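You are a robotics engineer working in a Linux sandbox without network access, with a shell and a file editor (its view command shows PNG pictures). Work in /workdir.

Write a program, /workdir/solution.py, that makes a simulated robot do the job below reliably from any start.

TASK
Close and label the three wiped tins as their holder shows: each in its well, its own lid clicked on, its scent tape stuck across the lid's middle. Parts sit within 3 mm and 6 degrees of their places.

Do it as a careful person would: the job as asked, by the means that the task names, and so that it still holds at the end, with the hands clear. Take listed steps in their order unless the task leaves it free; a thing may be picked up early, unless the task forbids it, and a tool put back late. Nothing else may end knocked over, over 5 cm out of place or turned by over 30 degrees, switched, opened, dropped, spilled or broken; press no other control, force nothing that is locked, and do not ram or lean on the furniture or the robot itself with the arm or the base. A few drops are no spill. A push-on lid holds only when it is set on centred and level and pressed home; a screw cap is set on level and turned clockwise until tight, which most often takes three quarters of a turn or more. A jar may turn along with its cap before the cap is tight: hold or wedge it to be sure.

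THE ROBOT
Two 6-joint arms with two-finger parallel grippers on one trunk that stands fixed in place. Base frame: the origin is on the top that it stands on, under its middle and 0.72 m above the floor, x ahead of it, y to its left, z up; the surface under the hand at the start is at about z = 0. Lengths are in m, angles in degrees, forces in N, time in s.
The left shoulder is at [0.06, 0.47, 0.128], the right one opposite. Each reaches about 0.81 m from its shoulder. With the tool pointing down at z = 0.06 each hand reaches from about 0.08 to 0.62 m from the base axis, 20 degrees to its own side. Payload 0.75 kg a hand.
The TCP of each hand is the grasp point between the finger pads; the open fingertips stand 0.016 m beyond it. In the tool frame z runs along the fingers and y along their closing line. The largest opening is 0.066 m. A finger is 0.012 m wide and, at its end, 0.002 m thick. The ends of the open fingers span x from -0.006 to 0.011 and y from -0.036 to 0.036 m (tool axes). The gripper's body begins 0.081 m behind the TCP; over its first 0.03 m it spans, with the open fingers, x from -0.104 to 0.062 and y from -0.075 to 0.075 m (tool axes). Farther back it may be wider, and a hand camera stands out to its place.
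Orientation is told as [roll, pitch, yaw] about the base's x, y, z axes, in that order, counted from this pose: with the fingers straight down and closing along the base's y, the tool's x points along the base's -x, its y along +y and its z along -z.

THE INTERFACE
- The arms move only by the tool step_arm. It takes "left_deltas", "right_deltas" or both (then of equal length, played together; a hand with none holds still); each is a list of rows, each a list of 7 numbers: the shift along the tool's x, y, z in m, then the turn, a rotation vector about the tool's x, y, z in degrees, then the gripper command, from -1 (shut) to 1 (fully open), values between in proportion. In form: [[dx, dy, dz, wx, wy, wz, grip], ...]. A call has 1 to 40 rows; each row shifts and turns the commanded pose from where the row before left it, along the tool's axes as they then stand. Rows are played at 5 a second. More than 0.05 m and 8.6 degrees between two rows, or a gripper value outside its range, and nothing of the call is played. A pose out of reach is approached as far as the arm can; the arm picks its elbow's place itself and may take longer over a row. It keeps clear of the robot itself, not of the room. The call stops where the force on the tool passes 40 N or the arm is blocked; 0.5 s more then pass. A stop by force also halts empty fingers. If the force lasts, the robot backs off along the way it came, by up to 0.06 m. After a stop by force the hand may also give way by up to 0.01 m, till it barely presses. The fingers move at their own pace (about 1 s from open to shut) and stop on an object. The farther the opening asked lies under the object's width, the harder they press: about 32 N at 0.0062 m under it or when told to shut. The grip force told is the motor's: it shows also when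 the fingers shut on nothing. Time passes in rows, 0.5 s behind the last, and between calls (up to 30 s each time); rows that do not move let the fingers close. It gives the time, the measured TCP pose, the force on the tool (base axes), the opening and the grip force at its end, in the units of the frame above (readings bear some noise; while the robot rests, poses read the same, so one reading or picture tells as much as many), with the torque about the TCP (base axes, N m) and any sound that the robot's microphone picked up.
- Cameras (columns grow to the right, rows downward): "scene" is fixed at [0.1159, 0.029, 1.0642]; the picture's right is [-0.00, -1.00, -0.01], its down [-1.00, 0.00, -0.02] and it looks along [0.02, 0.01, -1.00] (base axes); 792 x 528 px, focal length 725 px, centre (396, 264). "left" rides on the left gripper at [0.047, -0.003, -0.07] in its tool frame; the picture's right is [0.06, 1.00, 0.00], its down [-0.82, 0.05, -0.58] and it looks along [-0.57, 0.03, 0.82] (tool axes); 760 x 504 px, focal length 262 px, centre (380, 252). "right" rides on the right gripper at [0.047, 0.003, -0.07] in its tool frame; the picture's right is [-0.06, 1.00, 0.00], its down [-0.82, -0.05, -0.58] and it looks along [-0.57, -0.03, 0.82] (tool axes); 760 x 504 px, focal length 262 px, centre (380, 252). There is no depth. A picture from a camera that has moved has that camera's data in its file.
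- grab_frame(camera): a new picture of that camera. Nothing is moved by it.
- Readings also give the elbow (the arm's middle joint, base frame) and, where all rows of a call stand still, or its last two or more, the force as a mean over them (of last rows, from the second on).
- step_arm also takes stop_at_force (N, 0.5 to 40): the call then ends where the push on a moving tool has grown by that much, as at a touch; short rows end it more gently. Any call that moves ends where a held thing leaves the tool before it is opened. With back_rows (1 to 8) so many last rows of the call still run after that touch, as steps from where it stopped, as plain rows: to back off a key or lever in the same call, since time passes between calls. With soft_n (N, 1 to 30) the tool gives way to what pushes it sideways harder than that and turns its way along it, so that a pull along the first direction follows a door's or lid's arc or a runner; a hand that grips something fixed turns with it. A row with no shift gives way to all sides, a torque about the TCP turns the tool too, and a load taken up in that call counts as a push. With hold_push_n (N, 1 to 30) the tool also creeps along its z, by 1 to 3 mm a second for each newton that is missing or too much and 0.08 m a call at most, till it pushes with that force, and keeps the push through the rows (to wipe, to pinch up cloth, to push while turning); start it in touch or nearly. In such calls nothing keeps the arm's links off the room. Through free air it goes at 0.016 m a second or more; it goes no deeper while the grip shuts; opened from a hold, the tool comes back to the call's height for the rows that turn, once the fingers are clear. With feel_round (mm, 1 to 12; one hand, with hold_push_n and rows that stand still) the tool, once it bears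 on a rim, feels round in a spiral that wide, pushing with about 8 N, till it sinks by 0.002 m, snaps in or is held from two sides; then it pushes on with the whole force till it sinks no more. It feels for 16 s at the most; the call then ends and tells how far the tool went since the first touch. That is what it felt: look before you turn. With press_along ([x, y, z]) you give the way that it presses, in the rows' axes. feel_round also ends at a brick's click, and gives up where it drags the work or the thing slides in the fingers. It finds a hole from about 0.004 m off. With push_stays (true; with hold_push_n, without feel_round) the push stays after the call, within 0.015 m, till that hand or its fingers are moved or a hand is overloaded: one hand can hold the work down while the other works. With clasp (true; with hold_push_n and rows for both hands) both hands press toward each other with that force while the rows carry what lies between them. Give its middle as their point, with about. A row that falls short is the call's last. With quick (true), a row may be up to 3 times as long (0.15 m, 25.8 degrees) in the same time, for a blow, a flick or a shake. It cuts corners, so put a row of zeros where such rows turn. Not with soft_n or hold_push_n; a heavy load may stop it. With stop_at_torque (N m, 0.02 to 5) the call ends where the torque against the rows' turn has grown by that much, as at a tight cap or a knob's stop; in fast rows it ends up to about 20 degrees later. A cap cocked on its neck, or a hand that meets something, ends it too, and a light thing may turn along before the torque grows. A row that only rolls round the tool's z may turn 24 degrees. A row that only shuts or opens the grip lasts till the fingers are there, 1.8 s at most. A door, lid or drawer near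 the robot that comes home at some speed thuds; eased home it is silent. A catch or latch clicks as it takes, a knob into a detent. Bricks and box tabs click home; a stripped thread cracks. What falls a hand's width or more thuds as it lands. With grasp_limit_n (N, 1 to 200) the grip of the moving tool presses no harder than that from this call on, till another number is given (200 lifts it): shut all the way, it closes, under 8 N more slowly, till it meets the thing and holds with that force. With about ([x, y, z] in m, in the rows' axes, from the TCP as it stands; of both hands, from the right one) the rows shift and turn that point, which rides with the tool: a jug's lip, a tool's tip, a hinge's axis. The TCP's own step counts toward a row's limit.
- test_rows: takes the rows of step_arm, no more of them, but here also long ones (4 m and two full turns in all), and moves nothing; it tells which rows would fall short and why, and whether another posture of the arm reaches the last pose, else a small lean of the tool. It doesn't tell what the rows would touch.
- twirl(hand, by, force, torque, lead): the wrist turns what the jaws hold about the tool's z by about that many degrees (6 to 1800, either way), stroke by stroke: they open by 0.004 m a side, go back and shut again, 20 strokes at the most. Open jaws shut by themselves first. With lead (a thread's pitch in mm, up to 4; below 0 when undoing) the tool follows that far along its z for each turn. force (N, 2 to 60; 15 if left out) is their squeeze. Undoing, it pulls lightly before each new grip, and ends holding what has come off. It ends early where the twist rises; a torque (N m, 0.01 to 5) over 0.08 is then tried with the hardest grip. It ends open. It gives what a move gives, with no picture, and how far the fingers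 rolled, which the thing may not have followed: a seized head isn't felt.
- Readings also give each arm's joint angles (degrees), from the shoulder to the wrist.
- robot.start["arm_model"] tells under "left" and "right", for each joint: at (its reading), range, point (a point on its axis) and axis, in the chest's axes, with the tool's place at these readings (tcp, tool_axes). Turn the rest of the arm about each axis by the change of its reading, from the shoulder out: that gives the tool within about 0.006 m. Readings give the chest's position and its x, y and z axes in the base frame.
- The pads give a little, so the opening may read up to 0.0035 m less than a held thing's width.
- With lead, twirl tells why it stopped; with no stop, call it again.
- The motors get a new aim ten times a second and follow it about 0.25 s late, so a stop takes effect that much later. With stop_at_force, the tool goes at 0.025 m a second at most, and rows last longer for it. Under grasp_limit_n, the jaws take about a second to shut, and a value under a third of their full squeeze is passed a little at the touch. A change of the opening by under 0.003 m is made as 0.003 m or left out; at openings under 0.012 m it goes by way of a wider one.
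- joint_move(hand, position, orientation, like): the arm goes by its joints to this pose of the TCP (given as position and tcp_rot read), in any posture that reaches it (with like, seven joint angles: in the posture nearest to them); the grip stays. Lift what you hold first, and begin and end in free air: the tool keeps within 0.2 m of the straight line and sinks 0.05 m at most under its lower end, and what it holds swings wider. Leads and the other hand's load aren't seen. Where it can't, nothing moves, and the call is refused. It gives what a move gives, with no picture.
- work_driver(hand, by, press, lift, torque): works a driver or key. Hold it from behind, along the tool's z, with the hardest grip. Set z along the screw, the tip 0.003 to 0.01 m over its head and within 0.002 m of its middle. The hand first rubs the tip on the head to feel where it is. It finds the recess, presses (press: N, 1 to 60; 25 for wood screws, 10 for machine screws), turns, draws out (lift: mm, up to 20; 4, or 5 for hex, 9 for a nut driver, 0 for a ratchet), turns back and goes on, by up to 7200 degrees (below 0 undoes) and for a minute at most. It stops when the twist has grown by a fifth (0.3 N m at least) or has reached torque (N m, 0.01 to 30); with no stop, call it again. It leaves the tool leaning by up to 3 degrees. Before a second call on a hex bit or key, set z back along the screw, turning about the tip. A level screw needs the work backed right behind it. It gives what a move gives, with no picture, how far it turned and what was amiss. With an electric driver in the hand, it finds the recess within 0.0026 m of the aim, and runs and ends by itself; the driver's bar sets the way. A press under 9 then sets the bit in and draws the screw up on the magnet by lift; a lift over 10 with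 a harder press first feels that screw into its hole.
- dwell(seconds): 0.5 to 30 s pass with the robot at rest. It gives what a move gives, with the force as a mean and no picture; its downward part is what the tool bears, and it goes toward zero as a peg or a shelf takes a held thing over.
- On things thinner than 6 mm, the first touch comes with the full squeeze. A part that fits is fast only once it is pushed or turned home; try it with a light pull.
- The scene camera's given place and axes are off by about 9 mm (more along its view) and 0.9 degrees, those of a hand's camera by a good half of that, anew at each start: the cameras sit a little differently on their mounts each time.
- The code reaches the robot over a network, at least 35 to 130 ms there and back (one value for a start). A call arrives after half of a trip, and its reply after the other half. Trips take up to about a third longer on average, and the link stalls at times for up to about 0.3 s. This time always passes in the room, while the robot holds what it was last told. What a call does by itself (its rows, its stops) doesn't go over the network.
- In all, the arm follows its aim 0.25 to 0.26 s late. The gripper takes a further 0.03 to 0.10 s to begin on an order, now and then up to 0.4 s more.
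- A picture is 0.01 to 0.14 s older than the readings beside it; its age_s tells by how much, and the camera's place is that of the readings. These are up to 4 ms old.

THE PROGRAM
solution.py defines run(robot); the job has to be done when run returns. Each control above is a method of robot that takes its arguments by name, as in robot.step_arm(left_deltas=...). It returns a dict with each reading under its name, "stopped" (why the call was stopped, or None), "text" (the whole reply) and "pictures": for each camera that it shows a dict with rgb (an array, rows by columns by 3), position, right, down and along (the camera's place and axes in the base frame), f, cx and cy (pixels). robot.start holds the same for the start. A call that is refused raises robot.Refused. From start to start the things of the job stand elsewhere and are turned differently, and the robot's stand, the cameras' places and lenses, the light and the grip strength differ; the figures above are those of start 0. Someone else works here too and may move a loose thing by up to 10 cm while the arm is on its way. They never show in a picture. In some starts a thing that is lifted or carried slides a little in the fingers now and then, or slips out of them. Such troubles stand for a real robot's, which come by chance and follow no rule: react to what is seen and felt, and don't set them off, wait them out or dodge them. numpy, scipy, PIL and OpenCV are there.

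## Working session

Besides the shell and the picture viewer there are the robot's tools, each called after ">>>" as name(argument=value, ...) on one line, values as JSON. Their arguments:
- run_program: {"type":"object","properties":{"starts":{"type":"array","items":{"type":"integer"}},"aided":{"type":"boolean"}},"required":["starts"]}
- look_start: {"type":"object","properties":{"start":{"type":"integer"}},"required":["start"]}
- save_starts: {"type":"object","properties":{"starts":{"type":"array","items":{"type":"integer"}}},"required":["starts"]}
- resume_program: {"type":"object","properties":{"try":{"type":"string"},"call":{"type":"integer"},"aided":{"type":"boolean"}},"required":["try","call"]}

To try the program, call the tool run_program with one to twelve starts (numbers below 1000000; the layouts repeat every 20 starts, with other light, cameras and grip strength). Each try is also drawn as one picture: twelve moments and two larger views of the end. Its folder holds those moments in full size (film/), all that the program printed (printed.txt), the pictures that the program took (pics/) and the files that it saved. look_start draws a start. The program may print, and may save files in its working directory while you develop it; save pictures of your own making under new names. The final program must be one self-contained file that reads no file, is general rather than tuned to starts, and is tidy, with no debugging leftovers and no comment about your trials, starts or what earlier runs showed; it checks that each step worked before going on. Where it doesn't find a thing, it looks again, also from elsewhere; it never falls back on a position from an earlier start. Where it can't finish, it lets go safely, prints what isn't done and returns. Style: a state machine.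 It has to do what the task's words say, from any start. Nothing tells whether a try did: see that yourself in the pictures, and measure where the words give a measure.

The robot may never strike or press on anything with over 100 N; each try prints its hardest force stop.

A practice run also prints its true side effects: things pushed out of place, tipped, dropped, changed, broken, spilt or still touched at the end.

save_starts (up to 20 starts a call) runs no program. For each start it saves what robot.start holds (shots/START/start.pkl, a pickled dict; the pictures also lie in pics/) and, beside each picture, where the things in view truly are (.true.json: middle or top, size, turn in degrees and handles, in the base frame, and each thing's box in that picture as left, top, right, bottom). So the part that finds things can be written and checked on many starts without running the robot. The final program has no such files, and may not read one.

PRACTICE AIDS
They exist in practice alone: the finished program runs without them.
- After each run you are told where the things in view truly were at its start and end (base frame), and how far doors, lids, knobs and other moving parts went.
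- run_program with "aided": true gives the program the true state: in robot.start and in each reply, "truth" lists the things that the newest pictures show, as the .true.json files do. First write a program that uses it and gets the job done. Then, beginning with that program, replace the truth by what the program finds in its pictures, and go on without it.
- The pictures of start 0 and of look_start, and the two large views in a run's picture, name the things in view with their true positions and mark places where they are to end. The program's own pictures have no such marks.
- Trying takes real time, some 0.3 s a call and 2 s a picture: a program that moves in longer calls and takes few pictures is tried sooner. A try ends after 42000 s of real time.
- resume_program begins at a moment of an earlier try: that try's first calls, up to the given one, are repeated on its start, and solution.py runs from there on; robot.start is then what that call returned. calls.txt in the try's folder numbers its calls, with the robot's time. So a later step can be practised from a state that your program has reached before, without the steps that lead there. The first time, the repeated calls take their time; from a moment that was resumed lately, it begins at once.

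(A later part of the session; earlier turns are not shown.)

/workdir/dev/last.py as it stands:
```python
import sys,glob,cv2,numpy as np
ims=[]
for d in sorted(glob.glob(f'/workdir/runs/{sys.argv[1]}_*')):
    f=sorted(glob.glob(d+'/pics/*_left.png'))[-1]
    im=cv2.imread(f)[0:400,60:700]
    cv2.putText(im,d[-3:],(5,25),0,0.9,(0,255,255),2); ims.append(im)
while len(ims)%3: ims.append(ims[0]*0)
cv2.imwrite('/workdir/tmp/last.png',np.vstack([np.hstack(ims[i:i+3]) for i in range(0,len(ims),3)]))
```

View /workdir/tmp/last.png

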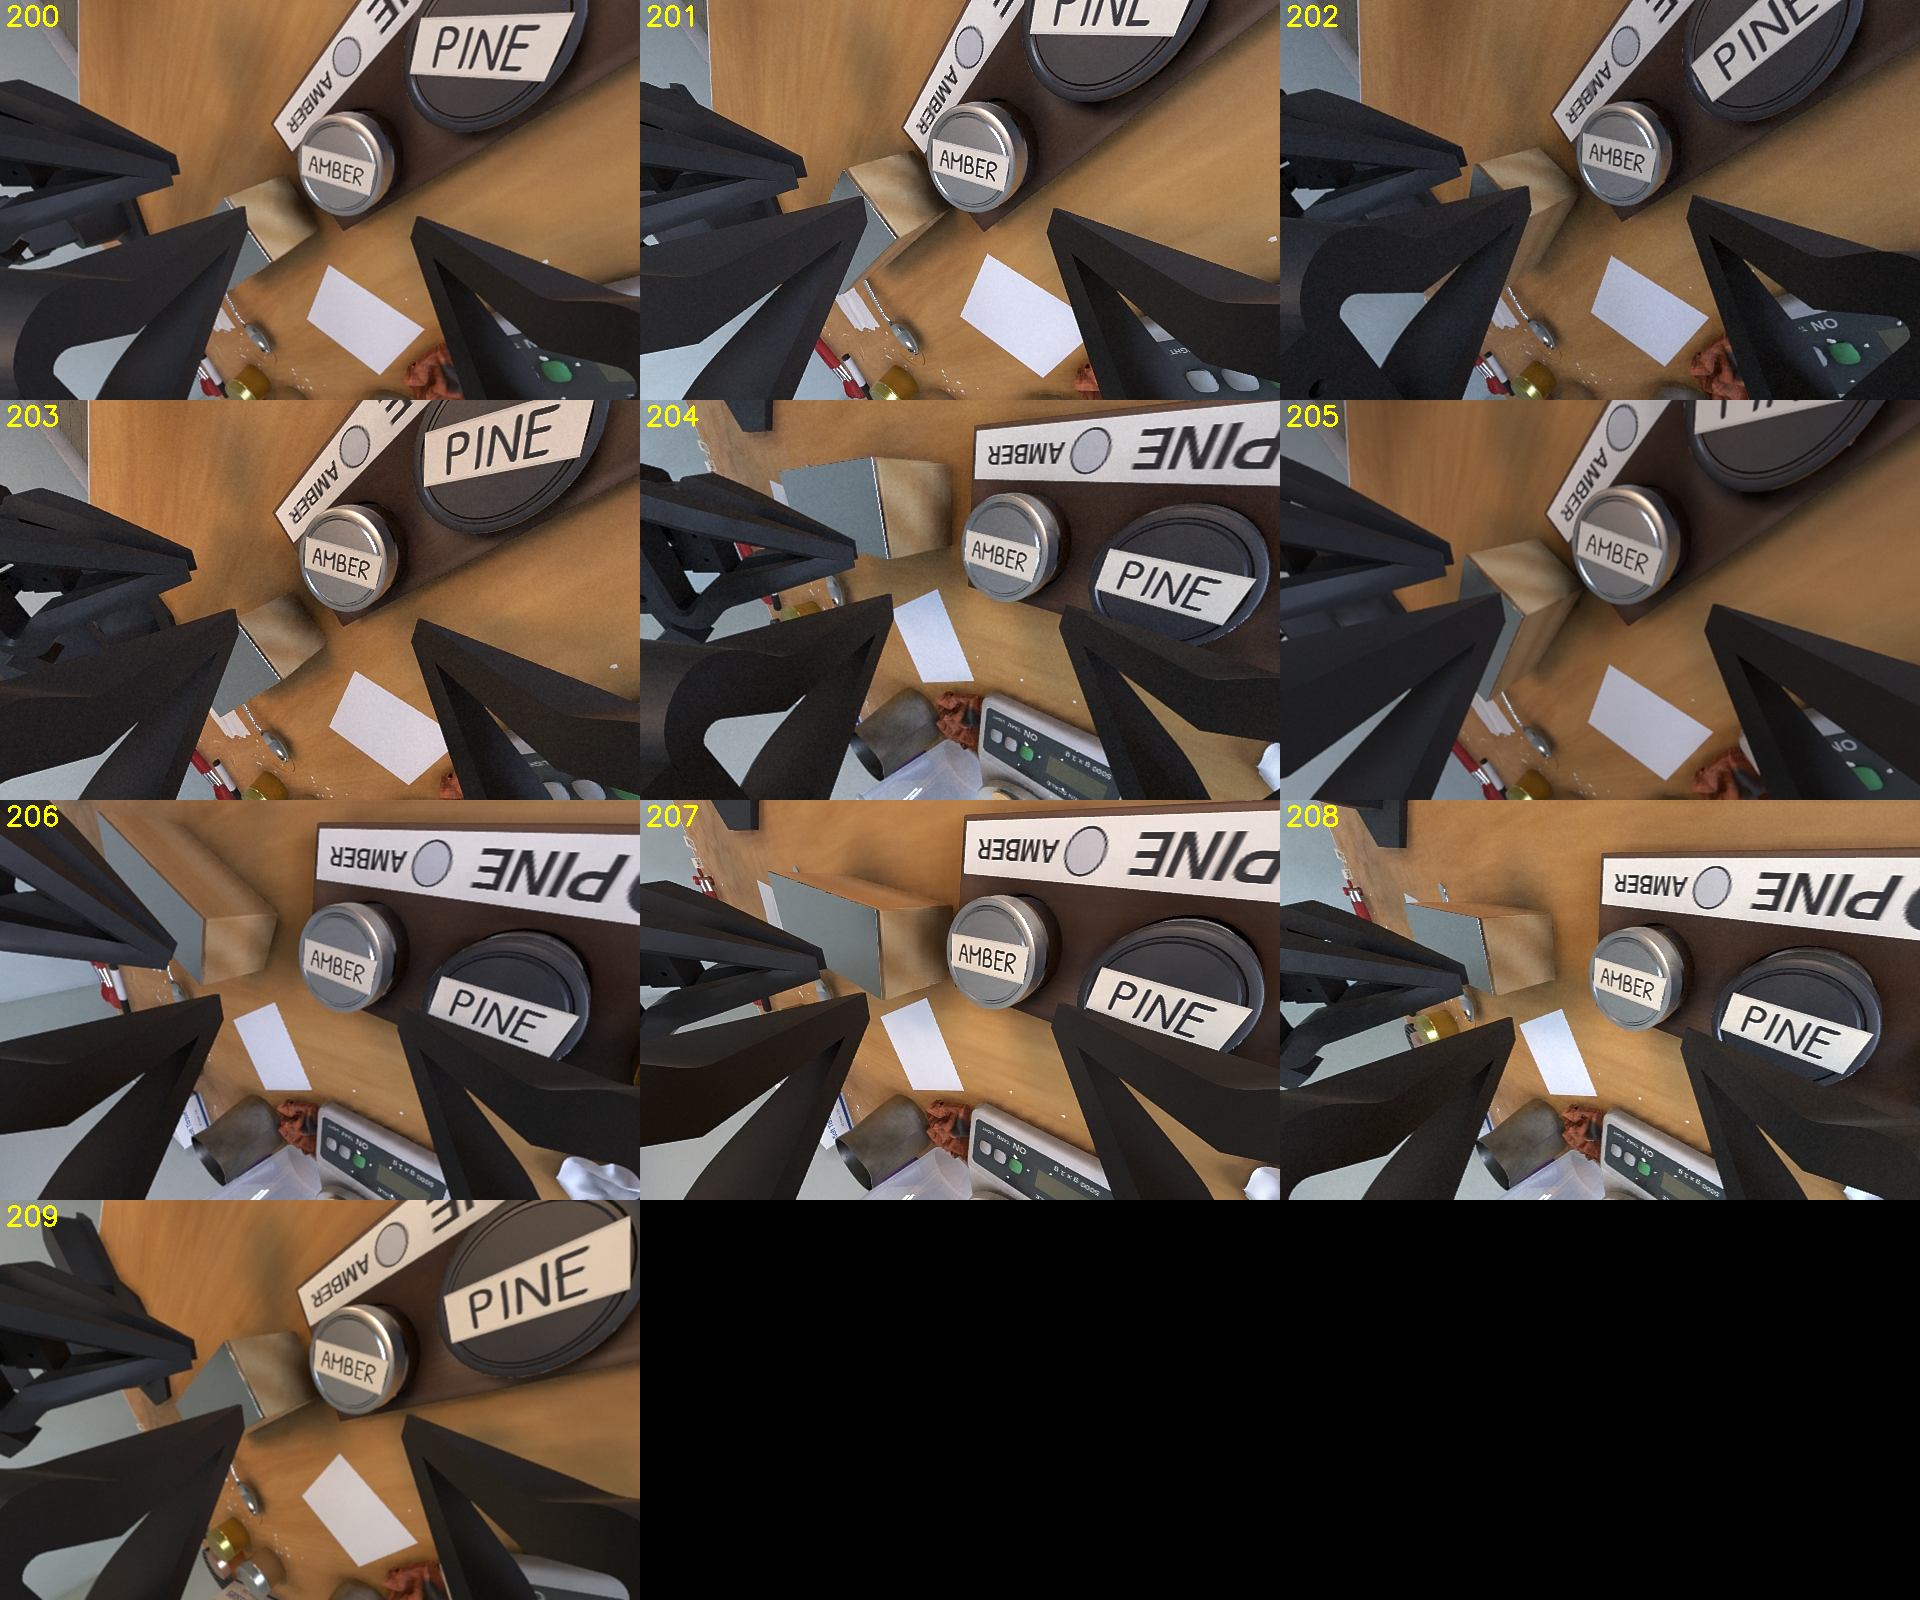

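>>> run_program(starts=[210,211,212,213,214,215,216,217,218,219])

```text
start 210: the program ran to its end; ended at 673 s after 515 calls; force stops 0; side effects: none; picture: runs/045_start210/film.png
truly, at the start (base frame, m): tin holder middle [0.256, 0.076, 0.011], turned 176.0 degrees; wiped tin middle [0.335, 0.409, 0.023], turned -97.0 degrees; scent tape middle [0.24, -0.177, 0.07], turned -10.0 degrees; wiped tin middle [0.326, 0.334, 0.023], turned -97.0 degrees; scent tape middle [0.261, -0.083, 0.07], turned -17.0 degrees; wiped tin middle [0.344, 0.485, 0.023], turned -97.0 degrees; scent tape middle [0.25, -0.13, 0.07], turned -12.0 degrees; push lid middle [0.246, 0.343, 0.01], turned -97.0 degrees; push lid middle [0.265, 0.494, 0.01], turned -97.0 degrees; push lid middle [0.256, 0.419, 0.01], turned -97.0 degrees; tape block middle [0.277, -0.136, 0.035], turned -103.0 degrees; crumpled tissue middle [0.355, 0.224, 0.009], its own corners [[0.328, 0.26, 0.006], [0.334, 0.197, 0.0], [0.382, 0.194, 0.0], [0.376, 0.249, 0.001]], 61% lying open; paper tissue middle [0.415, -0.087, 0.0], its own corners [[0.343, -0.074, 0.0], [0.397, -0.158, 0.0], [0.487, -0.101, 0.0], [0.433, -0.017, 0.0]], 100% lying open; lighter middle [0.444, 0.268, 0.006], turned -60.0 degrees; lighter button middle [0.467, 0.24, 0.006], slid to -0.0 (shut 0.0, open 0.004); wooden stick middle [0.536, 0.228, 0.046], turned -148.0 degrees
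truly, at the end (base frame, m): tin holder middle [0.256, 0.075, 0.011], turned 176.0 degrees; wiped tin middle [0.334, 0.055, 0.029], turned -95.0 degrees; scent tape middle [0.335, 0.055, 0.05], turned 30.0 degrees; wiped tin middle [0.256, 0.062, 0.029], turned -143.0 degrees; scent tape middle [0.255, 0.062, 0.05], turned 76.0 degrees; wiped tin middle [0.176, 0.068, 0.029], turned -156.0 degrees; scent tape middle [0.175, 0.069, 0.05], turned 94.0 degrees; push lid middle [0.334, 0.055, 0.044], turned -140.0 degrees; push lid middle [0.256, 0.062, 0.044], turned -115.0 degrees; push lid middle [0.176, 0.068, 0.044], turned -156.0 degrees; enamel tray middle [0.295, 0.414, 0.005], turned -97.0 degrees; fresh tissue middle [0.329, -0.4, 0.001], its own corners [[0.28, -0.345, 0.001], [0.27, -0.444, 0.0], [0.373, -0.455, 0.0], [0.382, -0.356, 0.0]], 100% lying open; spoon middle [0.34, -0.285, 0.009], turned 6.0 degrees; tin lid middle [0.495, -0.4, 0.049], turned -50.0 degrees; probe thermometer middle [0.501, 0.43, 0.009], turned 22.0 degrees; empty tin middle [0.495, -0.4, 0.027], turned -50.0 degrees
truly, parts that move: lighter button slides from 0 (shut) to 4 (open) mm: -0 at the start, -0 to -0 on the way, -0 at the end; thermometer power button slides from 0 (shut) to 1 (open) mm: -0 at the start, -0 to -0 on the way, -0 at the end; scale tare button slides from 0 (shut) to 1 (open) mm: -0 at the start, -0 to -0 on the way, -0 at the end; scale light button slides from 0 (shut) to 1 (open) mm: -0 at the start, -0 to -0 on the way, -0 at the end; scale power button slides from 0 (shut) to 1 (open) mm: -0 at the start, -0 to -0 on the way, -0 at the end; thermometer hold button slides from 0 (shut) to 1 (open) mm: -0 at the start, -0 to -0 on the way, -0 at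 the end

start 211: the program ran to its end; ended at 612 s after 475 calls; force stops 0; side effects: none; picture: runs/045_start211/film.png
truly, at the start (base frame, m): tin holder middle [0.212, 0.04, 0.011], turned 7.0 degrees; wiped tin middle [0.294, 0.344, 0.023], turned -88.0 degrees; scent tape middle [0.203, -0.235, 0.07], turned 8.0 degrees; wiped tin middle [0.297, 0.268, 0.023], turned -88.0 degrees; scent tape middle [0.196, -0.139, 0.07], turned 1.0 degrees; wiped tin middle [0.291, 0.42, 0.023], turned -88.0 degrees; scent tape middle [0.199, -0.187, 0.07], turned 6.0 degrees; push lid middle [0.217, 0.266, 0.01], turned -88.0 degrees; push lid middle [0.211, 0.417, 0.01], turned -88.0 degrees; push lid middle [0.214, 0.342, 0.01], turned -88.0 degrees; scale power button middle [0.407, 0.017, 0.024], slid to -0.0 (shut 0.0, open 0.001); wooden stick middle [0.484, 0.103, 0.046], turned -108.0 degrees; crumpled tissue middle [0.305, 0.174, 0.009], its own corners [[0.278, 0.21, 0.006], [0.284, 0.147, 0.0], [0.332, 0.144, 0.0], [0.326, 0.199, 0.001]], 61% lying open; scale tare button middle [0.41, 0.0, 0.024], slid to -0.0 (shut 0.0, open 0.001); tape block middle [0.227, -0.185, 0.035], turned -85.0 degrees; paper tissue middle [0.365, -0.137, 0.0], its own corners [[0.293, -0.124, 0.0], [0.347, -0.208, 0.0], [0.436, -0.151, 0.0], [0.383, -0.067, 0.0]], 100% lying open
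truly, at the end (base frame, m): tin holder middle [0.212, 0.039, 0.011], turned 7.0 degrees; scent tape middle [0.13, 0.042, 0.05], turned 96.0 degrees; wiped tin middle [0.211, 0.051, 0.029], turned -143.0 degrees; scent tape middle [0.212, 0.051, 0.05], turned 90.0 degrees; wiped tin middle [0.29, 0.06, 0.029], turned -131.0 degrees; scent tape middle [0.29, 0.06, 0.05], turned 61.0 degrees; push lid middle [0.131, 0.041, 0.044], turned -122.0 degrees; push lid middle [0.211, 0.051, 0.044], turned -127.0 degrees; push lid middle [0.29, 0.06, 0.044], turned -131.0 degrees; fresh tissue middle [0.279, -0.45, 0.001], its own corners [[0.23, -0.395, 0.001], [0.22, -0.494, 0.0], [0.323, -0.505, 0.0], [0.332, -0.406, 0.0]], 100% lying open; enamel tray middle [0.254, 0.343, 0.005], turned -88.0 degrees; spoon middle [0.29, -0.335, 0.009], turned 6.0 degrees; tin lid middle [0.445, -0.45, 0.049], turned -50.0 degrees; probe thermometer middle [0.451, 0.38, 0.009], turned 22.0 degrees; empty tin middle [0.445, -0.45, 0.027], turned -50.0 degrees; saucepan middle [0.38, 0.57, 0.065], turned -102.0 degrees
truly, parts that move: scale power button slides from 0 (shut) to 1 (open) mm: -0 at the start, -0 to -0 on the way, -0 at the end; scale tare button slides from 0 (shut) to 1 (open) mm: -0 at the start, -0 to -0 on the way, -0 at the end; scale light button slides from 0 (shut) to 1 (open) mm: -0 at the start, -0 to -0 on the way, -0 at the end; thermometer power button slides from 0 (shut) to 1 (open) mm: -0 at the start, -0 to -0 on the way, -0 at the end; thermometer hold button slides from 0 (shut) to 1 (open) mm: -0 at the start, -0 to -0 on the way, -0 at the end; lighter button slides from 0 (shut) to 4 (open) mm: -0 at the start, -0 to -0 on the way, -0 at the end

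start 212: the program ran to its end; ended at 630 s after 489 calls; force stops 0; side effects: none; picture: runs/045_start212/film.png
truly, at the start (base frame, m): tin holder middle [0.21, 0.055, 0.011], turned -90.0 degrees; wiped tin middle [0.293, 0.367, 0.023], turned -88.0 degrees; scent tape middle [0.215, -0.218, 0.07], turned 2.0 degrees; wiped tin middle [0.295, 0.291, 0.023], turned -88.0 degrees; scent tape middle [0.217, -0.122, 0.07], turned -5.0 degrees; wiped tin middle [0.29, 0.443, 0.023], turned -88.0 degrees; scent tape middle [0.216, -0.17, 0.07], turned 0.0 degrees; push lid middle [0.215, 0.288, 0.01], turned -88.0 degrees; push lid middle [0.21, 0.439, 0.01], turned -88.0 degrees; push lid middle [0.213, 0.364, 0.01], turned -88.0 degrees; tape block middle [0.243, -0.171, 0.035], turned -91.0 degrees; paper tissue middle [0.365, -0.137, 0.0], its own corners [[0.293, -0.124, 0.0], [0.347, -0.208, 0.0], [0.436, -0.151, 0.0], [0.383, -0.067, 0.0]], 100% lying open; scale light button middle [0.412, -0.017, 0.024], slid to -0.0 (shut 0.0, open 0.001); scale tare button middle [0.41, 0.0, 0.024], slid to -0.0 (shut 0.0, open 0.001); rag middle [0.45, -0.075, 0.009], its own corners [[0.404, -0.042, 0.005], [0.423, -0.106, 0.001], [0.489, -0.109, 0.005], [0.488, -0.043, 0.006]], 56% lying open; scale power button middle [0.407, 0.017, 0.024], slid to -0.0 (shut 0.0, open 0.001)
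truly, at the end (base frame, m): tin holder middle [0.211, 0.055, 0.011], turned -90.0 degrees; wiped tin middle [0.223, 0.134, 0.029], turned -106.0 degrees; scent tape middle [0.223, 0.135, 0.05], turned 90.0 degrees; wiped tin middle [0.224, 0.054, 0.029], turned -139.0 degrees; scent tape middle [0.224, 0.054, 0.05], turned 93.0 degrees; wiped tin middle [0.224, -0.026, 0.029], turned -142.0 degrees; scent tape middle [0.224, -0.026, 0.05], turned 45.0 degrees; push lid middle [0.223, 0.134, 0.044], turned -106.0 degrees; push lid middle [0.224, 0.054, 0.044], turned -135.0 degrees; push lid middle [0.224, -0.026, 0.044], turned -142.0 degrees; enamel tray middle [0.253, 0.365, 0.005], turned -88.0 degrees; fresh tissue middle [0.279, -0.45, 0.001], its own corners [[0.23, -0.395, 0.001], [0.22, -0.494, 0.0], [0.323, -0.505, 0.0], [0.332, -0.406, 0.0]], 100% lying open; spoon middle [0.29, -0.335, 0.009], turned 6.0 degrees; tin lid middle [0.445, -0.45, 0.049], turned -50.0 degrees; probe thermometer middle [0.451, 0.38, 0.009], turned 22.0 degrees; empty tin middle [0.445, -0.45, 0.027], turned -50.0 degrees
truly, parts that move: scale light button slides from 0 (shut) to 1 (open) mm: -0 at the start, -0 to -0 on the way, -0 at the end; scale tare button slides from 0 (shut) to 1 (open) mm: -0 at the start, -0 to -0 on the way, -0 at the end; scale power button slides from 0 (shut) to 1 (open) mm: -0 at the start, -0 to -0 on the way, -0 at the end; lighter button slides from 0 (shut) to 4 (open) mm: -0 at the start, -0 to -0 on the way, -0 at the end; thermometer power button slides from 0 (shut) to 1 (open) mm: -0 at the start, -0 to -0 on the way, -0 at the end; thermometer hold button slides from 0 (shut) to 1 (open) mm: -0 at the start, -0 to -0 on the way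, -0 at the end

start 213: the program ran to its end; ended at 632 s after 457 calls; force stops 0; side effects: none; picture: runs/045_start213/film.png
truly, at the start (base frame, m): tin holder middle [0.205, 0.064, 0.011], turned -93.0 degrees; wiped tin middle [0.281, 0.357, 0.023], turned -93.0 degrees; scent tape middle [0.201, -0.212, 0.07], turned 0.0 degrees; wiped tin middle [0.277, 0.281, 0.023], turned -93.0 degrees; scent tape middle [0.206, -0.116, 0.07], turned -7.0 degrees; wiped tin middle [0.286, 0.433, 0.023], turned -93.0 degrees; scent tape middle [0.204, -0.164, 0.07], turned -2.0 degrees; push lid middle [0.197, 0.286, 0.01], turned -93.0 degrees; push lid middle [0.206, 0.438, 0.01], turned -93.0 degrees; push lid middle [0.202, 0.362, 0.01], turned -93.0 degrees; crumpled tissue middle [0.305, 0.174, 0.009], its own corners [[0.278, 0.21, 0.006], [0.284, 0.147, 0.0], [0.332, 0.144, 0.0], [0.326, 0.199, 0.001]], 61% lying open; scale light button middle [0.412, -0.017, 0.024], slid to -0.0 (shut 0.0, open 0.001); paper tissue middle [0.365, -0.137, 0.0], its own corners [[0.293, -0.124, 0.0], [0.347, -0.208, 0.0], [0.436, -0.151, 0.0], [0.383, -0.067, 0.0]], 100% lying open; scale tare button middle [0.41, 0.0, 0.024], slid to -0.0 (shut 0.0, open 0.001); tape block middle [0.231, -0.166, 0.035], turned -93.0 degrees; scale power button middle [0.407, 0.017, 0.024], slid to -0.0 (shut 0.0, open 0.001)
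truly, at the end (base frame, m): tin holder middle [0.205, 0.064, 0.011], turned -93.0 degrees; wiped tin middle [0.223, 0.144, 0.029], turned -95.0 degrees; scent tape middle [0.222, 0.144, 0.05], turned 89.0 degrees; wiped tin middle [0.219, 0.064, 0.029], turned -147.0 degrees; scent tape middle [0.219, 0.064, 0.05], turned 90.0 degrees; wiped tin middle [0.214, -0.017, 0.029], turned -148.0 degrees; scent tape middle [0.213, -0.016, 0.05], turned 93.0 degrees; push lid middle [0.223, 0.144, 0.044], turned -110.0 degrees; push lid middle [0.219, 0.064, 0.044], turned -160.0 degrees; push lid middle [0.214, -0.017, 0.044], turned -149.0 degrees; fresh tissue middle [0.279, -0.45, 0.001], its own corners [[0.23, -0.395, 0.001], [0.22, -0.494, 0.0], [0.323, -0.505, 0.0], [0.332, -0.406, 0.0]], 100% lying open; enamel tray middle [0.241, 0.36, 0.005], turned -93.0 degrees; spoon middle [0.29, -0.335, 0.009], turned 6.0 degrees; tin lid middle [0.445, -0.45, 0.049], turned -50.0 degrees; probe thermometer middle [0.451, 0.38, 0.009], turned 22.0 degrees; empty tin middle [0.445, -0.45, 0.027], turned -50.0 degrees
truly, parts that move: scale light button slides from 0 (shut) to 1 (open) mm: -0 at the start, -0 to -0 on the way, -0 at the end; scale tare button slides from 0 (shut) to 1 (open) mm: -0 at the start, -0 to -0 on the way, -0 at the end; scale power button slides from 0 (shut) to 1 (open) mm: -0 at the start, -0 to -0 on the way, -0 at the end; lighter button slides from 0 (shut) to 4 (open) mm: -0 at the start, -0 to -0 on the way, -0 at the end; thermometer power button slides from 0 (shut) to 1 (open) mm: -0 at the start, -0 to -0 on the way, -0 at the end; thermometer hold button slides from 0 (shut) to 1 (open) mm: -0 at the start, -0 to -0 on the way,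 -0 at the end

start 214: the program ran to its end; ended at 635 s after 488 calls; force stops 0; side effects: none; picture: runs/045_start214/film.png
truly, at the start (base frame, m): tin holder middle [0.21, 0.105, 0.011], turned -90.0 degrees; wiped tin middle [0.284, 0.391, 0.023], turned -94.0 degrees; scent tape middle [0.223, -0.17, 0.07], turned 10.0 degrees; wiped tin middle [0.28, 0.315, 0.023], turned -94.0 degrees; scent tape middle [0.211, -0.075, 0.07], turned 3.0 degrees; wiped tin middle [0.289, 0.466, 0.023], turned -94.0 degrees; scent tape middle [0.217, -0.123, 0.07], turned 8.0 degrees; push lid middle [0.2, 0.32, 0.01], turned -94.0 degrees; push lid middle [0.209, 0.472, 0.01], turned -94.0 degrees; push lid middle [0.205, 0.396, 0.01], turned -94.0 degrees; tape block middle [0.244, -0.119, 0.035], turned -83.0 degrees; paper tissue middle [0.365, -0.087, 0.0], its own corners [[0.293, -0.074, 0.0], [0.347, -0.158, 0.0], [0.437, -0.101, 0.0], [0.383, -0.017, 0.0]], 100% lying open; scale light button middle [0.412, 0.033, 0.024], slid to -0.0 (shut 0.0, open 0.001); scale tare button middle [0.41, 0.05, 0.024], slid to -0.0 (shut 0.0, open 0.001); rag middle [0.45, -0.025, 0.009], its own corners [[0.404, 0.008, 0.005], [0.423, -0.056, 0.001], [0.489, -0.059, 0.005], [0.488, 0.007, 0.006]], 56% lying open; steel pitcher middle [0.511, -0.119, 0.05], turned -55.0 degrees
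truly, at the end (base frame, m): tin holder middle [0.21, 0.104, 0.011], turned -90.0 degrees; wiped tin middle [0.224, 0.183, 0.029], turned -93.0 degrees; scent tape middle [0.225, 0.184, 0.05], turned 90.0 degrees; wiped tin middle [0.222, 0.104, 0.029], turned -139.0 degrees; scent tape middle [0.222, 0.104, 0.05], turned 86.0 degrees; wiped tin middle [0.223, 0.025, 0.029], turned -151.0 degrees; scent tape middle [0.224, 0.025, 0.05], turned 53.0 degrees; push lid middle [0.224, 0.183, 0.044], turned -107.0 degrees; push lid middle [0.222, 0.104, 0.044], turned -156.0 degrees; push lid middle [0.223, 0.025, 0.044], turned -153.0 degrees; enamel tray middle [0.244, 0.387, 0.005], turned -94.0 degrees; fresh tissue middle [0.279, -0.4, 0.001], its own corners [[0.23, -0.345, 0.001], [0.22, -0.444, 0.0], [0.323, -0.455, 0.0], [0.332, -0.356, 0.0]], 100% lying open; probe thermometer middle [0.451, 0.43, 0.009], turned 22.0 degrees; tin lid middle [0.445, -0.4, 0.049], turned -50.0 degrees; spoon middle [0.29, -0.285, 0.009], turned 6.0 degrees; tin lid middle [0.405, 0.346, 0.006], turned -90.0 degrees
truly, parts that move: scale light button slides from 0 (shut) to 1 (open) mm: -0 at the start, -0 to -0 on the way, -0 at the end; scale tare button slides from 0 (shut) to 1 (open) mm: -0 at the start, -0 to -0 on the way, -0 at the end; scale power button slides from 0 (shut) to 1 (open) mm: -0 at the start, -0 to -0 on the way, -0 at the end; lighter button slides from 0 (shut) to 4 (open) mm: -0 at the start, -0 to -0 on the way, -0 at the end; thermometer power button slides from 0 (shut) to 1 (open) mm: -0 at the start, -0 to -0 on the way, -0 at the end; thermometer hold button slides from 0 (shut) to 1 (open) mm: -0 at the start, -0 to -0 on the way, -0 at the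 end

start 215: the program ran to its end; ended at 575 s after 446 calls; force stops 0; side effects: none; picture: runs/045_start215/film.png
truly, at the start (base frame, m): tin holder middle [0.262, 0.14, 0.011], turned -90.0 degrees; wiped tin middle [0.336, 0.419, 0.023], turned -83.0 degrees; scent tape middle [0.248, -0.171, 0.07], turned 7.0 degrees; wiped tin middle [0.345, 0.344, 0.023], turned -83.0 degrees; scent tape middle [0.24, -0.076, 0.07], turned 0.0 degrees; wiped tin middle [0.327, 0.494, 0.023], turned -83.0 degrees; scent tape middle [0.244, -0.123, 0.07], turned 5.0 degrees; push lid middle [0.265, 0.334, 0.01], turned -83.0 degrees; push lid middle [0.247, 0.485, 0.01], turned -83.0 degrees; push lid middle [0.256, 0.409, 0.01], turned -83.0 degrees; tape block middle [0.272, -0.121, 0.035], turned -86.0 degrees; paper tissue middle [0.415, -0.087, 0.0], its own corners [[0.343, -0.074, 0.0], [0.397, -0.158, 0.0], [0.487, -0.101, 0.0], [0.433, -0.017, 0.0]], 100% lying open; scale light button middle [0.462, 0.033, 0.024], slid to -0.0 (shut 0.0, open 0.001); rag middle [0.5, -0.025, 0.009], its own corners [[0.454, 0.008, 0.005], [0.473, -0.056, 0.001], [0.539, -0.059, 0.005], [0.538, 0.007, 0.006]], 56% lying open; steel pitcher middle [0.561, -0.119, 0.05], turned -55.0 degrees; measuring jug middle [0.605, -0.005, 0.068], turned 44.0 degrees
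truly, at the end (base frame, m): tin holder middle [0.262, 0.14, 0.011], turned -90.0 degrees; wiped tin middle [0.275, 0.218, 0.029], turned -89.0 degrees; scent tape middle [0.275, 0.218, 0.05], turned 58.0 degrees; wiped tin middle [0.275, 0.139, 0.029], turned -125.0 degrees; scent tape middle [0.274, 0.139, 0.05], turned 45.0 degrees; wiped tin middle [0.275, 0.058, 0.029], turned -131.0 degrees; scent tape middle [0.274, 0.059, 0.05], turned 45.0 degrees; push lid middle [0.275, 0.218, 0.044], turned -102.0 degrees; push lid middle [0.275, 0.139, 0.044], turned -108.0 degrees; push lid middle [0.275, 0.058, 0.044], turned -129.0 degrees; enamel tray middle [0.296, 0.414, 0.005], turned -83.0 degrees; fresh tissue middle [0.329, -0.4, 0.001], its own corners [[0.28, -0.345, 0.001], [0.27, -0.444, 0.0], [0.373, -0.455, 0.0], [0.382, -0.356, 0.0]], 100% lying open; spoon middle [0.34, -0.285, 0.009], turned 6.0 degrees; probe thermometer middle [0.501, 0.43, 0.009], turned 22.0 degrees; tin lid middle [0.495, -0.4, 0.049], turned -50.0 degrees; crumpled tissue middle [0.355, 0.224, 0.009], its own corners [[0.328, 0.26, 0.006], [0.334, 0.197, 0.0], [0.382, 0.194, 0.0], [0.376, 0.249, 0.001]], 61% lying open
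truly, parts that move: scale light button slides from 0 (shut) to 1 (open) mm: -0 at the start, -0 to -0 on the way, -0 at the end; scale power button slides from 0 (shut) to 1 (open) mm: -0 at the start, -0 to -0 on the way, -0 at the end; scale tare button slides from 0 (shut) to 1 (open) mm: -0 at the start, -0 to -0 on the way, -0 at the end; lighter button slides from 0 (shut) to 4 (open) mm: -0 at the start, -0 to -0 on the way, -0 at the end; thermometer power button slides from 0 (shut) to 1 (open) mm: -0 at the start, -0 to -0 on the way, -0 at the end; thermometer hold button slides from 0 (shut) to 1 (open) mm: -0 at the start, -0 to -0 on the way, -0 at the end

start 216: the program ran to its end; ended at 653 s after 474 calls; force stops 0; side effects: none; picture: runs/045_start216/film.png
truly, at the start (base frame, m): tin holder middle [0.259, 0.078, 0.011], turned -85.0 degrees; wiped tin middle [0.331, 0.408, 0.023], turned -86.0 degrees; scent tape middle [0.262, -0.212, 0.07], turned 10.0 degrees; wiped tin middle [0.336, 0.332, 0.023], turned -86.0 degrees; scent tape middle [0.25, -0.116, 0.07], turned 3.0 degrees; wiped tin middle [0.325, 0.483, 0.023], turned -86.0 degrees; scent tape middle [0.256, -0.164, 0.07], turned 8.0 degrees; push lid middle [0.257, 0.326, 0.01], turned -86.0 degrees; push lid middle [0.245, 0.477, 0.01], turned -86.0 degrees; push lid middle [0.251, 0.401, 0.01], turned -86.0 degrees; crumpled tissue middle [0.355, 0.224, 0.009], its own corners [[0.328, 0.26, 0.006], [0.334, 0.197, 0.0], [0.382, 0.194, 0.0], [0.376, 0.249, 0.001]], 61% lying open; wooden stick middle [0.534, 0.153, 0.046], turned -108.0 degrees; scale power button middle [0.457, 0.067, 0.024], slid to -0.0 (shut 0.0, open 0.001); lighter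 button middle [0.467, 0.24, 0.006], slid to -0.0 (shut 0.0, open 0.004); wooden stick middle [0.536, 0.228, 0.046], turned -148.0 degrees; lighter middle [0.444, 0.268, 0.006], turned -60.0 degrees
truly, at the end (base frame, m): tin holder middle [0.26, 0.077, 0.011], turned -85.0 degrees; wiped tin middle [0.266, 0.156, 0.029], turned -97.0 degrees; scent tape middle [0.267, 0.156, 0.05], turned 58.0 degrees; wiped tin middle [0.273, 0.077, 0.029], turned -134.0 degrees; scent tape middle [0.273, 0.077, 0.05], turned 39.0 degrees; wiped tin middle [0.28, -0.003, 0.029], turned -131.0 degrees; scent tape middle [0.28, -0.004, 0.05], turned 47.0 degrees; push lid middle [0.266, 0.156, 0.044], turned -110.0 degrees; push lid middle [0.273, 0.077, 0.044], turned -117.0 degrees; push lid middle [0.28, -0.003, 0.044], turned -130.0 degrees; enamel tray middle [0.291, 0.404, 0.005], turned -86.0 degrees; fresh tissue middle [0.329, -0.4, 0.001], its own corners [[0.28, -0.345, 0.001], [0.27, -0.444, 0.0], [0.373, -0.455, 0.0], [0.382, -0.356, 0.0]], 100% lying open; spoon middle [0.34, -0.285, 0.009], turned 6.0 degrees; probe thermometer middle [0.501, 0.43, 0.009], turned 22.0 degrees; crumpled tissue middle [0.355, 0.224, 0.009], its own corners [[0.328, 0.26, 0.006], [0.334, 0.197, 0.0], [0.382, 0.194, 0.0], [0.376, 0.249, 0.001]], 61% lying open; tin lid middle [0.495, -0.4, 0.049], turned -50.0 degrees
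truly, parts that move: scale power button slides from 0 (shut) to 1 (open) mm: -0 at the start, -0 to -0 on the way, -0 at the end; lighter button slides from 0 (shut) to 4 (open) mm: -0 at the start, -0 to -0 on the way, -0 at the end; thermometer power button slides from 0 (shut) to 1 (open) mm: -0 at the start, -0 to -0 on the way, -0 at the end; scale tare button slides from 0 (shut) to 1 (open) mm: -0 at the start, -0 to -0 on the way, -0 at the end; scale light button slides from 0 (shut) to 1 (open) mm: -0 at the start, -0 to -0 on the way, -0 at the end; thermometer hold button slides from 0 (shut) to 1 (open) mm: -0 at the start, -0 to -0 on the way, -0 at the end

start 217: the program ran to its end; ended at 621 s after 478 calls; force stops 0; side effects: none; picture: runs/045_start217/film.png
truly, at the start (base frame, m): tin holder middle [0.214, 0.137, 0.011], turned -92.0 degrees; wiped tin middle [0.295, 0.44, 0.023], turned -89.0 degrees; scent tape middle [0.17, -0.129, 0.07], turned -2.0 degrees; wiped tin middle [0.296, 0.364, 0.023], turned -89.0 degrees; scent tape middle [0.179, -0.033, 0.07], turned -9.0 degrees; wiped tin middle [0.294, 0.516, 0.023], turned -89.0 degrees; scent tape middle [0.174, -0.081, 0.07], turned -4.0 degrees; push lid middle [0.216, 0.362, 0.01], turned -89.0 degrees; push lid middle [0.214, 0.514, 0.01], turned -89.0 degrees; push lid middle [0.215, 0.438, 0.01], turned -89.0 degrees; tape block middle [0.202, -0.084, 0.035], turned -95.0 degrees; paper tissue middle [0.365, -0.037, 0.0], its own corners [[0.293, -0.024, 0.0], [0.347, -0.108, 0.0], [0.437, -0.051, 0.0], [0.383, 0.033, 0.0]], 100% lying open; scale light button middle [0.412, 0.083, 0.024], slid to -0.0 (shut 0.0, open 0.001); scale tare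 button middle [0.41, 0.1, 0.024], slid to -0.0 (shut 0.0, open 0.001); scale power button middle [0.407, 0.117, 0.024], slid to -0.0 (shut 0.0, open 0.001); rag middle [0.45, 0.025, 0.009], its own corners [[0.404, 0.058, 0.005], [0.423, -0.006, 0.001], [0.489, -0.009, 0.005], [0.488, 0.057, 0.006]], 56% lying open
truly, at the end (base frame, m): tin holder middle [0.215, 0.135, 0.011], turned -92.0 degrees; wiped tin middle [0.232, 0.215, 0.029], turned -95.0 degrees; scent tape middle [0.232, 0.216, 0.05], turned 90.0 degrees; wiped tin middle [0.229, 0.135, 0.029], turned -120.0 degrees; scent tape middle [0.229, 0.134, 0.05], turned 91.0 degrees; wiped tin middle [0.225, 0.054, 0.029], turned -133.0 degrees; scent tape middle [0.224, 0.055, 0.05], turned 94.0 degrees; push lid middle [0.232, 0.215, 0.044], turned -98.0 degrees; push lid middle [0.229, 0.135, 0.044], turned -173.0 degrees; push lid middle [0.225, 0.054, 0.044], turned -138.0 degrees; enamel tray middle [0.255, 0.439, 0.005], turned -89.0 degrees; fresh tissue middle [0.279, -0.35, 0.001], its own corners [[0.23, -0.295, 0.001], [0.22, -0.394, 0.0], [0.323, -0.405, 0.0], [0.332, -0.306, 0.0]], 100% lying open; crumpled tissue middle [0.305, 0.274, 0.009], its own corners [[0.278, 0.31, 0.006], [0.284, 0.247, 0.0], [0.332, 0.244, 0.0], [0.326, 0.299, 0.001]], 61% lying open; tin lid middle [0.445, -0.35, 0.049], turned -50.0 degrees; probe thermometer middle [0.451, 0.48, 0.009], turned 22.0 degrees; tin lid middle [0.405, 0.396, 0.006], turned -90.0 degrees
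truly, parts that move: scale light button slides from 0 (shut) to 1 (open) mm: -0 at the start, -0 to -0 on the way, -0 at the end; scale tare button slides from 0 (shut) to 1 (open) mm: -0 at the start, -0 to -0 on the way, -0 at the end; scale power button slides from 0 (shut) to 1 (open) mm: -0 at the start, -0 to -0 on the way, -0 at the end; lighter button slides from 0 (shut) to 4 (open) mm: -0 at the start, -0 to -0 on the way, -0 at the end; thermometer power button slides from 0 (shut) to 1 (open) mm: -0 at the start, -0 to -0 on the way, -0 at the end; thermometer hold button slides from 0 (shut) to 1 (open) mm: -0 at the start, -0 to -0 on the way, -0 at the end

start 218: the program ran to its end; ended at 606 s after 465 calls; force stops 0; side effects: none; picture: runs/045_start218/film.png
truly, at the start (base frame, m): tin holder middle [0.265, 0.175, 0.011], turned -92.0 degrees; wiped tin middle [0.338, 0.45, 0.023], turned -90.0 degrees; scent tape middle [0.223, -0.115, 0.07], turned -3.0 degrees; wiped tin middle [0.338, 0.374, 0.023], turned -90.0 degrees; scent tape middle [0.232, -0.019, 0.07], turned -10.0 degrees; wiped tin middle [0.338, 0.526, 0.023], turned -90.0 degrees; scent tape middle [0.228, -0.067, 0.07], turned -5.0 degrees; push lid middle [0.258, 0.374, 0.01], turned -90.0 degrees; push lid middle [0.258, 0.526, 0.01], turned -90.0 degrees; push lid middle [0.258, 0.45, 0.01], turned -90.0 degrees; tin lid middle [0.495, -0.35, 0.049], turned -50.0 degrees; tin lid middle [0.562, -0.425, 0.049], turned -10.0 degrees; marker pen middle [0.49, -0.56, 0.009], turned -15.0 degrees; empty tin middle [0.495, -0.35, 0.027], turned -50.0 degrees; tongs middle [0.415, -0.625, 0.015], turned 4.0 degrees; fresh tissue middle [0.329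, -0.35, 0.001], its own corners [[0.281, -0.295, 0.001], [0.27, -0.394, 0.0], [0.373, -0.405, 0.0], [0.382, -0.305, 0.0]], 100% lying open
truly, at the end (base frame, m): tin holder middle [0.265, 0.174, 0.011], turned -92.0 degrees; wiped tin middle [0.281, 0.252, 0.029], turned -90.0 degrees; scent tape middle [0.28, 0.253, 0.05], turned 59.0 degrees; wiped tin middle [0.278, 0.174, 0.029], turned -126.0 degrees; scent tape middle [0.278, 0.173, 0.05], turned 75.0 degrees; wiped tin middle [0.277, 0.094, 0.029], turned -136.0 degrees; scent tape middle [0.277, 0.093, 0.05], turned 89.0 degrees; push lid middle [0.281, 0.252, 0.044], turned -89.0 degrees; push lid middle [0.278, 0.174, 0.044], turned -95.0 degrees; push lid middle [0.277, 0.094, 0.044], turned -133.0 degrees; enamel tray middle [0.298, 0.45, 0.005], turned -90.0 degrees; fresh tissue middle [0.329, -0.35, 0.001], its own corners [[0.281, -0.295, 0.001], [0.27, -0.394, 0.0], [0.373, -0.405, 0.0], [0.382, -0.305, 0.0]], 100% lying open; crumpled tissue middle [0.355, 0.274, 0.009], its own corners [[0.328, 0.311, 0.006], [0.334, 0.247, 0.0], [0.382, 0.244, 0.0], [0.376, 0.299, 0.001]], 61% lying open; probe thermometer middle [0.501, 0.48, 0.009], turned 22.0 degrees; tin lid middle [0.454, 0.396, 0.006], turned -90.0 degrees; lighter middle [0.444, 0.318, 0.006], turned -60.0 degrees
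truly, parts that move: scale tare button slides from 0 (shut) to 1 (open) mm: -0 at the start, -0 to -0 on the way, -0 at the end; scale power button slides from 0 (shut) to 1 (open) mm: -0 at the start, -0 to -0 on the way, -0 at the end; scale light button slides from 0 (shut) to 1 (open) mm: -0 at the start, -0 to -0 on the way, -0 at the end; lighter button slides from 0 (shut) to 4 (open) mm: -0 at the start, -0 to -0 on the way, -0 at the end; thermometer power button slides from 0 (shut) to 1 (open) mm: -0 at the start, -0 to -0 on the way, -0 at the end; thermometer hold button slides from 0 (shut) to 1 (open) mm: -0 at the start, -0 to -0 on the way, -0 at the end

start 219: the program ran to its end; ended at 604 s after 475 calls; force stops 0; side effects: none; picture: runs/045_start219/film.png
truly, at the start (base frame, m): tin holder middle [0.262, 0.056, 0.011], turned -87.0 degrees; wiped tin middle [0.341, 0.344, 0.023], turned -86.0 degrees; scent tape middle [0.277, -0.26, 0.07], turned 9.0 degrees; wiped tin middle [0.346, 0.268, 0.023], turned -86.0 degrees; scent tape middle [0.267, -0.164, 0.07], turned 2.0 degrees; wiped tin middle [0.335, 0.42, 0.023], turned -86.0 degrees; scent tape middle [0.272, -0.212, 0.07], turned 7.0 degrees; push lid middle [0.267, 0.262, 0.01], turned -86.0 degrees; push lid middle [0.256, 0.414, 0.01], turned -86.0 degrees; push lid middle [0.261, 0.338, 0.01], turned -86.0 degrees; tape block middle [0.299, -0.209, 0.035], turned -84.0 degrees; crumpled tissue middle [0.355, 0.174, 0.009], its own corners [[0.328, 0.21, 0.006], [0.334, 0.147, 0.0], [0.382, 0.144, 0.0], [0.376, 0.199, 0.001]], 61% lying open; paper tissue middle [0.415, -0.137, 0.0], its own corners [[0.343, -0.124, 0.0], [0.397, -0.208,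 0.0], [0.486, -0.151, 0.0], [0.433, -0.067, 0.0]], 100% lying open; scale power button middle [0.457, 0.017, 0.024], slid to -0.0 (shut 0.0, open 0.001); lighter middle [0.444, 0.218, 0.006], turned -60.0 degrees; lighter button middle [0.467, 0.19, 0.006], slid to -0.0 (shut 0.0, open 0.004)
truly, at the end (base frame, m): tin holder middle [0.261, 0.056, 0.011], turned -87.0 degrees; wiped tin middle [0.271, 0.135, 0.029], turned -105.0 degrees; scent tape middle [0.271, 0.135, 0.05], turned 39.0 degrees; wiped tin middle [0.275, 0.055, 0.029], turned -133.0 degrees; scent tape middle [0.274, 0.056, 0.05], turned 43.0 degrees; wiped tin middle [0.279, -0.025, 0.029], turned -143.0 degrees; scent tape middle [0.279, -0.023, 0.05], turned 29.0 degrees; push lid middle [0.271, 0.135, 0.044], turned -106.0 degrees; push lid middle [0.275, 0.055, 0.044], turned -119.0 degrees; push lid middle [0.279, -0.025, 0.044], turned -137.0 degrees; fresh tissue middle [0.329, -0.45, 0.001], its own corners [[0.28, -0.395, 0.001], [0.27, -0.494, 0.0], [0.373, -0.505, 0.0], [0.382, -0.406, 0.0]], 100% lying open; enamel tray middle [0.301, 0.341, 0.005], turned -86.0 degrees; spoon middle [0.34, -0.335, 0.009], turned 6.0 degrees; tape block middle [0.301, -0.209, 0.035], turned -84.0 degrees; tin lid middle [0.495, -0.45, 0.049], turned -50.0 degrees; probe thermometer middle [0.501, 0.38, 0.009], turned 22.0 degrees
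truly, parts that move: scale power button slides from 0 (shut) to 1 (open) mm: -0 at the start, -0 to -0 on the way, -0 at the end; lighter button slides from 0 (shut) to 4 (open) mm: -0 at the start, -0 to -0 on the way, -0 at the end; scale tare button slides from 0 (shut) to 1 (open) mm: -0 at the start, -0 to -0 on the way, -0 at the end; scale light button slides from 0 (shut) to 1 (open) mm: -0 at the start, -0 to -0 on the way, -0 at the end; thermometer power button slides from 0 (shut) to 1 (open) mm: -0 at the start, -0 to -0 on the way, -0 at the end; thermometer hold button slides from 0 (shut) to 1 (open) mm: -0 at the start, -0 to -0 on the way, -0 at the end
```

```bash
cd /workdir && for d in runs/045_*; do echo "$d: $(cat $d/printed.txt | head -5)"; done; head -c 1200 runs/045_start219/calls.txt; echo; grep -il "snap\|thud" runs/04[45]_*/calls.txt | head -3; ls runs/045_start219/pics | grep png | tr '\n' ' '; python3 -c "
import cv2;print(cv2.imread(sorted(__import__('glob').glob('/workdir/runs/045_start219/film/*'))[-1]).shape)"; python3 dev/last.py 045; cmp solution.py runs/045_start219/solution.py && echo same
```

```text
runs/045_start210: 
runs/045_start211: 
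runs/045_start212: 
runs/045_start213: 
runs/045_start214: 
runs/045_start215: 
runs/045_start216: 
runs/045_start217: 
runs/045_start218: 
runs/045_start219: 
1 0.8 s joint_move
2 3.6 s step_arm
3 4.4 s joint_move
4 7.5 s step_arm
5 7.6 s grab_frame
6 14.9 s step_arm
7 14.9 s grab_frame
8 17.9 s step_arm
9 18.0 s grab_frame
10 21.0 s step_arm
11 21.1 s grab_frame
12 27.0 s step_arm
13 29.9 s step_arm
14 30.0 s grab_frame
15 33.0 s step_arm
16 33.1 s grab_frame
17 36.1 s step_arm
18 36.1 s grab_frame
19 40.2 s step_arm
20 40.3 s grab_frame
21 41.8 s step_arm
22 41.8 s grab_frame
23 43.3 s step_arm
24 43.4 s grab_frame
25 44.6 s step_arm
26 45.8 s step_arm
27 48.8 s step_arm
28 48.9 s grab_frame
29 50.2 s step_arm
30 50.3 s grab_frame
31 51.9 s step_arm
32 51.9 s grab_frame
33 53.4 s step_arm
34 53.5 s grab_frame
35 54.9 s step_arm
36 54.9 s grab_frame
37 56.5 s step_arm
38 56.6 s grab_frame
39 57.8 s step_arm
40 57.8 s grab_frame
41 59.2 s step_arm
42 59.3 s grab_frame
43 60.9 s step_arm
44 60.9 s grab_frame
45 68.0 s step_arm
46 68.0 s test_rows
47 69.8 s step_arm
48 69.8 s grab_frame
49 71.1 s step_arm
50 71.2 s grab_frame
51 72.3 s step_arm
52 73.2 s step_arm
53 74.8 s step_arm
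54 75.7 s step_arm
55 76.7 s step_arm
56 77.7 s step_arm
57 78.6 s step_arm
58 80.2 s step_arm
59 81.4 s step_arm
60 82.5 s step_arm
61 85.2 s step_arm
62 85.2 
000_left.png 000_right.png 000_scene.png 006_scene.png 009_right.png 011_right.png 014_right.png 018_left.png 021_left.png 023_left.png 026_left.png 028_left.png 030_left.png 035_left.png 037_left.png 040_left.png 042_left.png 044_left.png 046_left.png 049_left.png 051_left.png 053_left.png 058_left.png 060_left.png 075_left.png 088_left.png 095_left.png 097_left.png 110_left.png 125_left.png 132_left.png 134_left.png 151_left.png 163_left.png 170_left.png 175_left.png 183_left.png 202_left.png 221_left.png 227_left.png 230_left.png 241_left.png 260_left.png 272_left.png 278_left.png 280_left.png 288_left.png 302_left.png 316_left.png 321_scene.png 323_right.png 326_right.png 328_right.png 339_right.png 343_left.png 345_left.png 349_left.png 351_left.png 353_left.png 355_left.png 357_left.png 359_left.png 361_left.png 386_left.png 392_right.png 394_right.png 406_right.png 410_left.png 412_left.png 414_left.png 416_left.png 418_left.png 420_left.png 422_left.png 424_left.png 449_left.png 456_right.png 458_right.png 475_right.png 479_left.png 481_left.png 483_left.png 485_left.png 487_left.png 489_left.png 491_left.png 494_left.png 518_left.png (400, 640, 3)
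same
```

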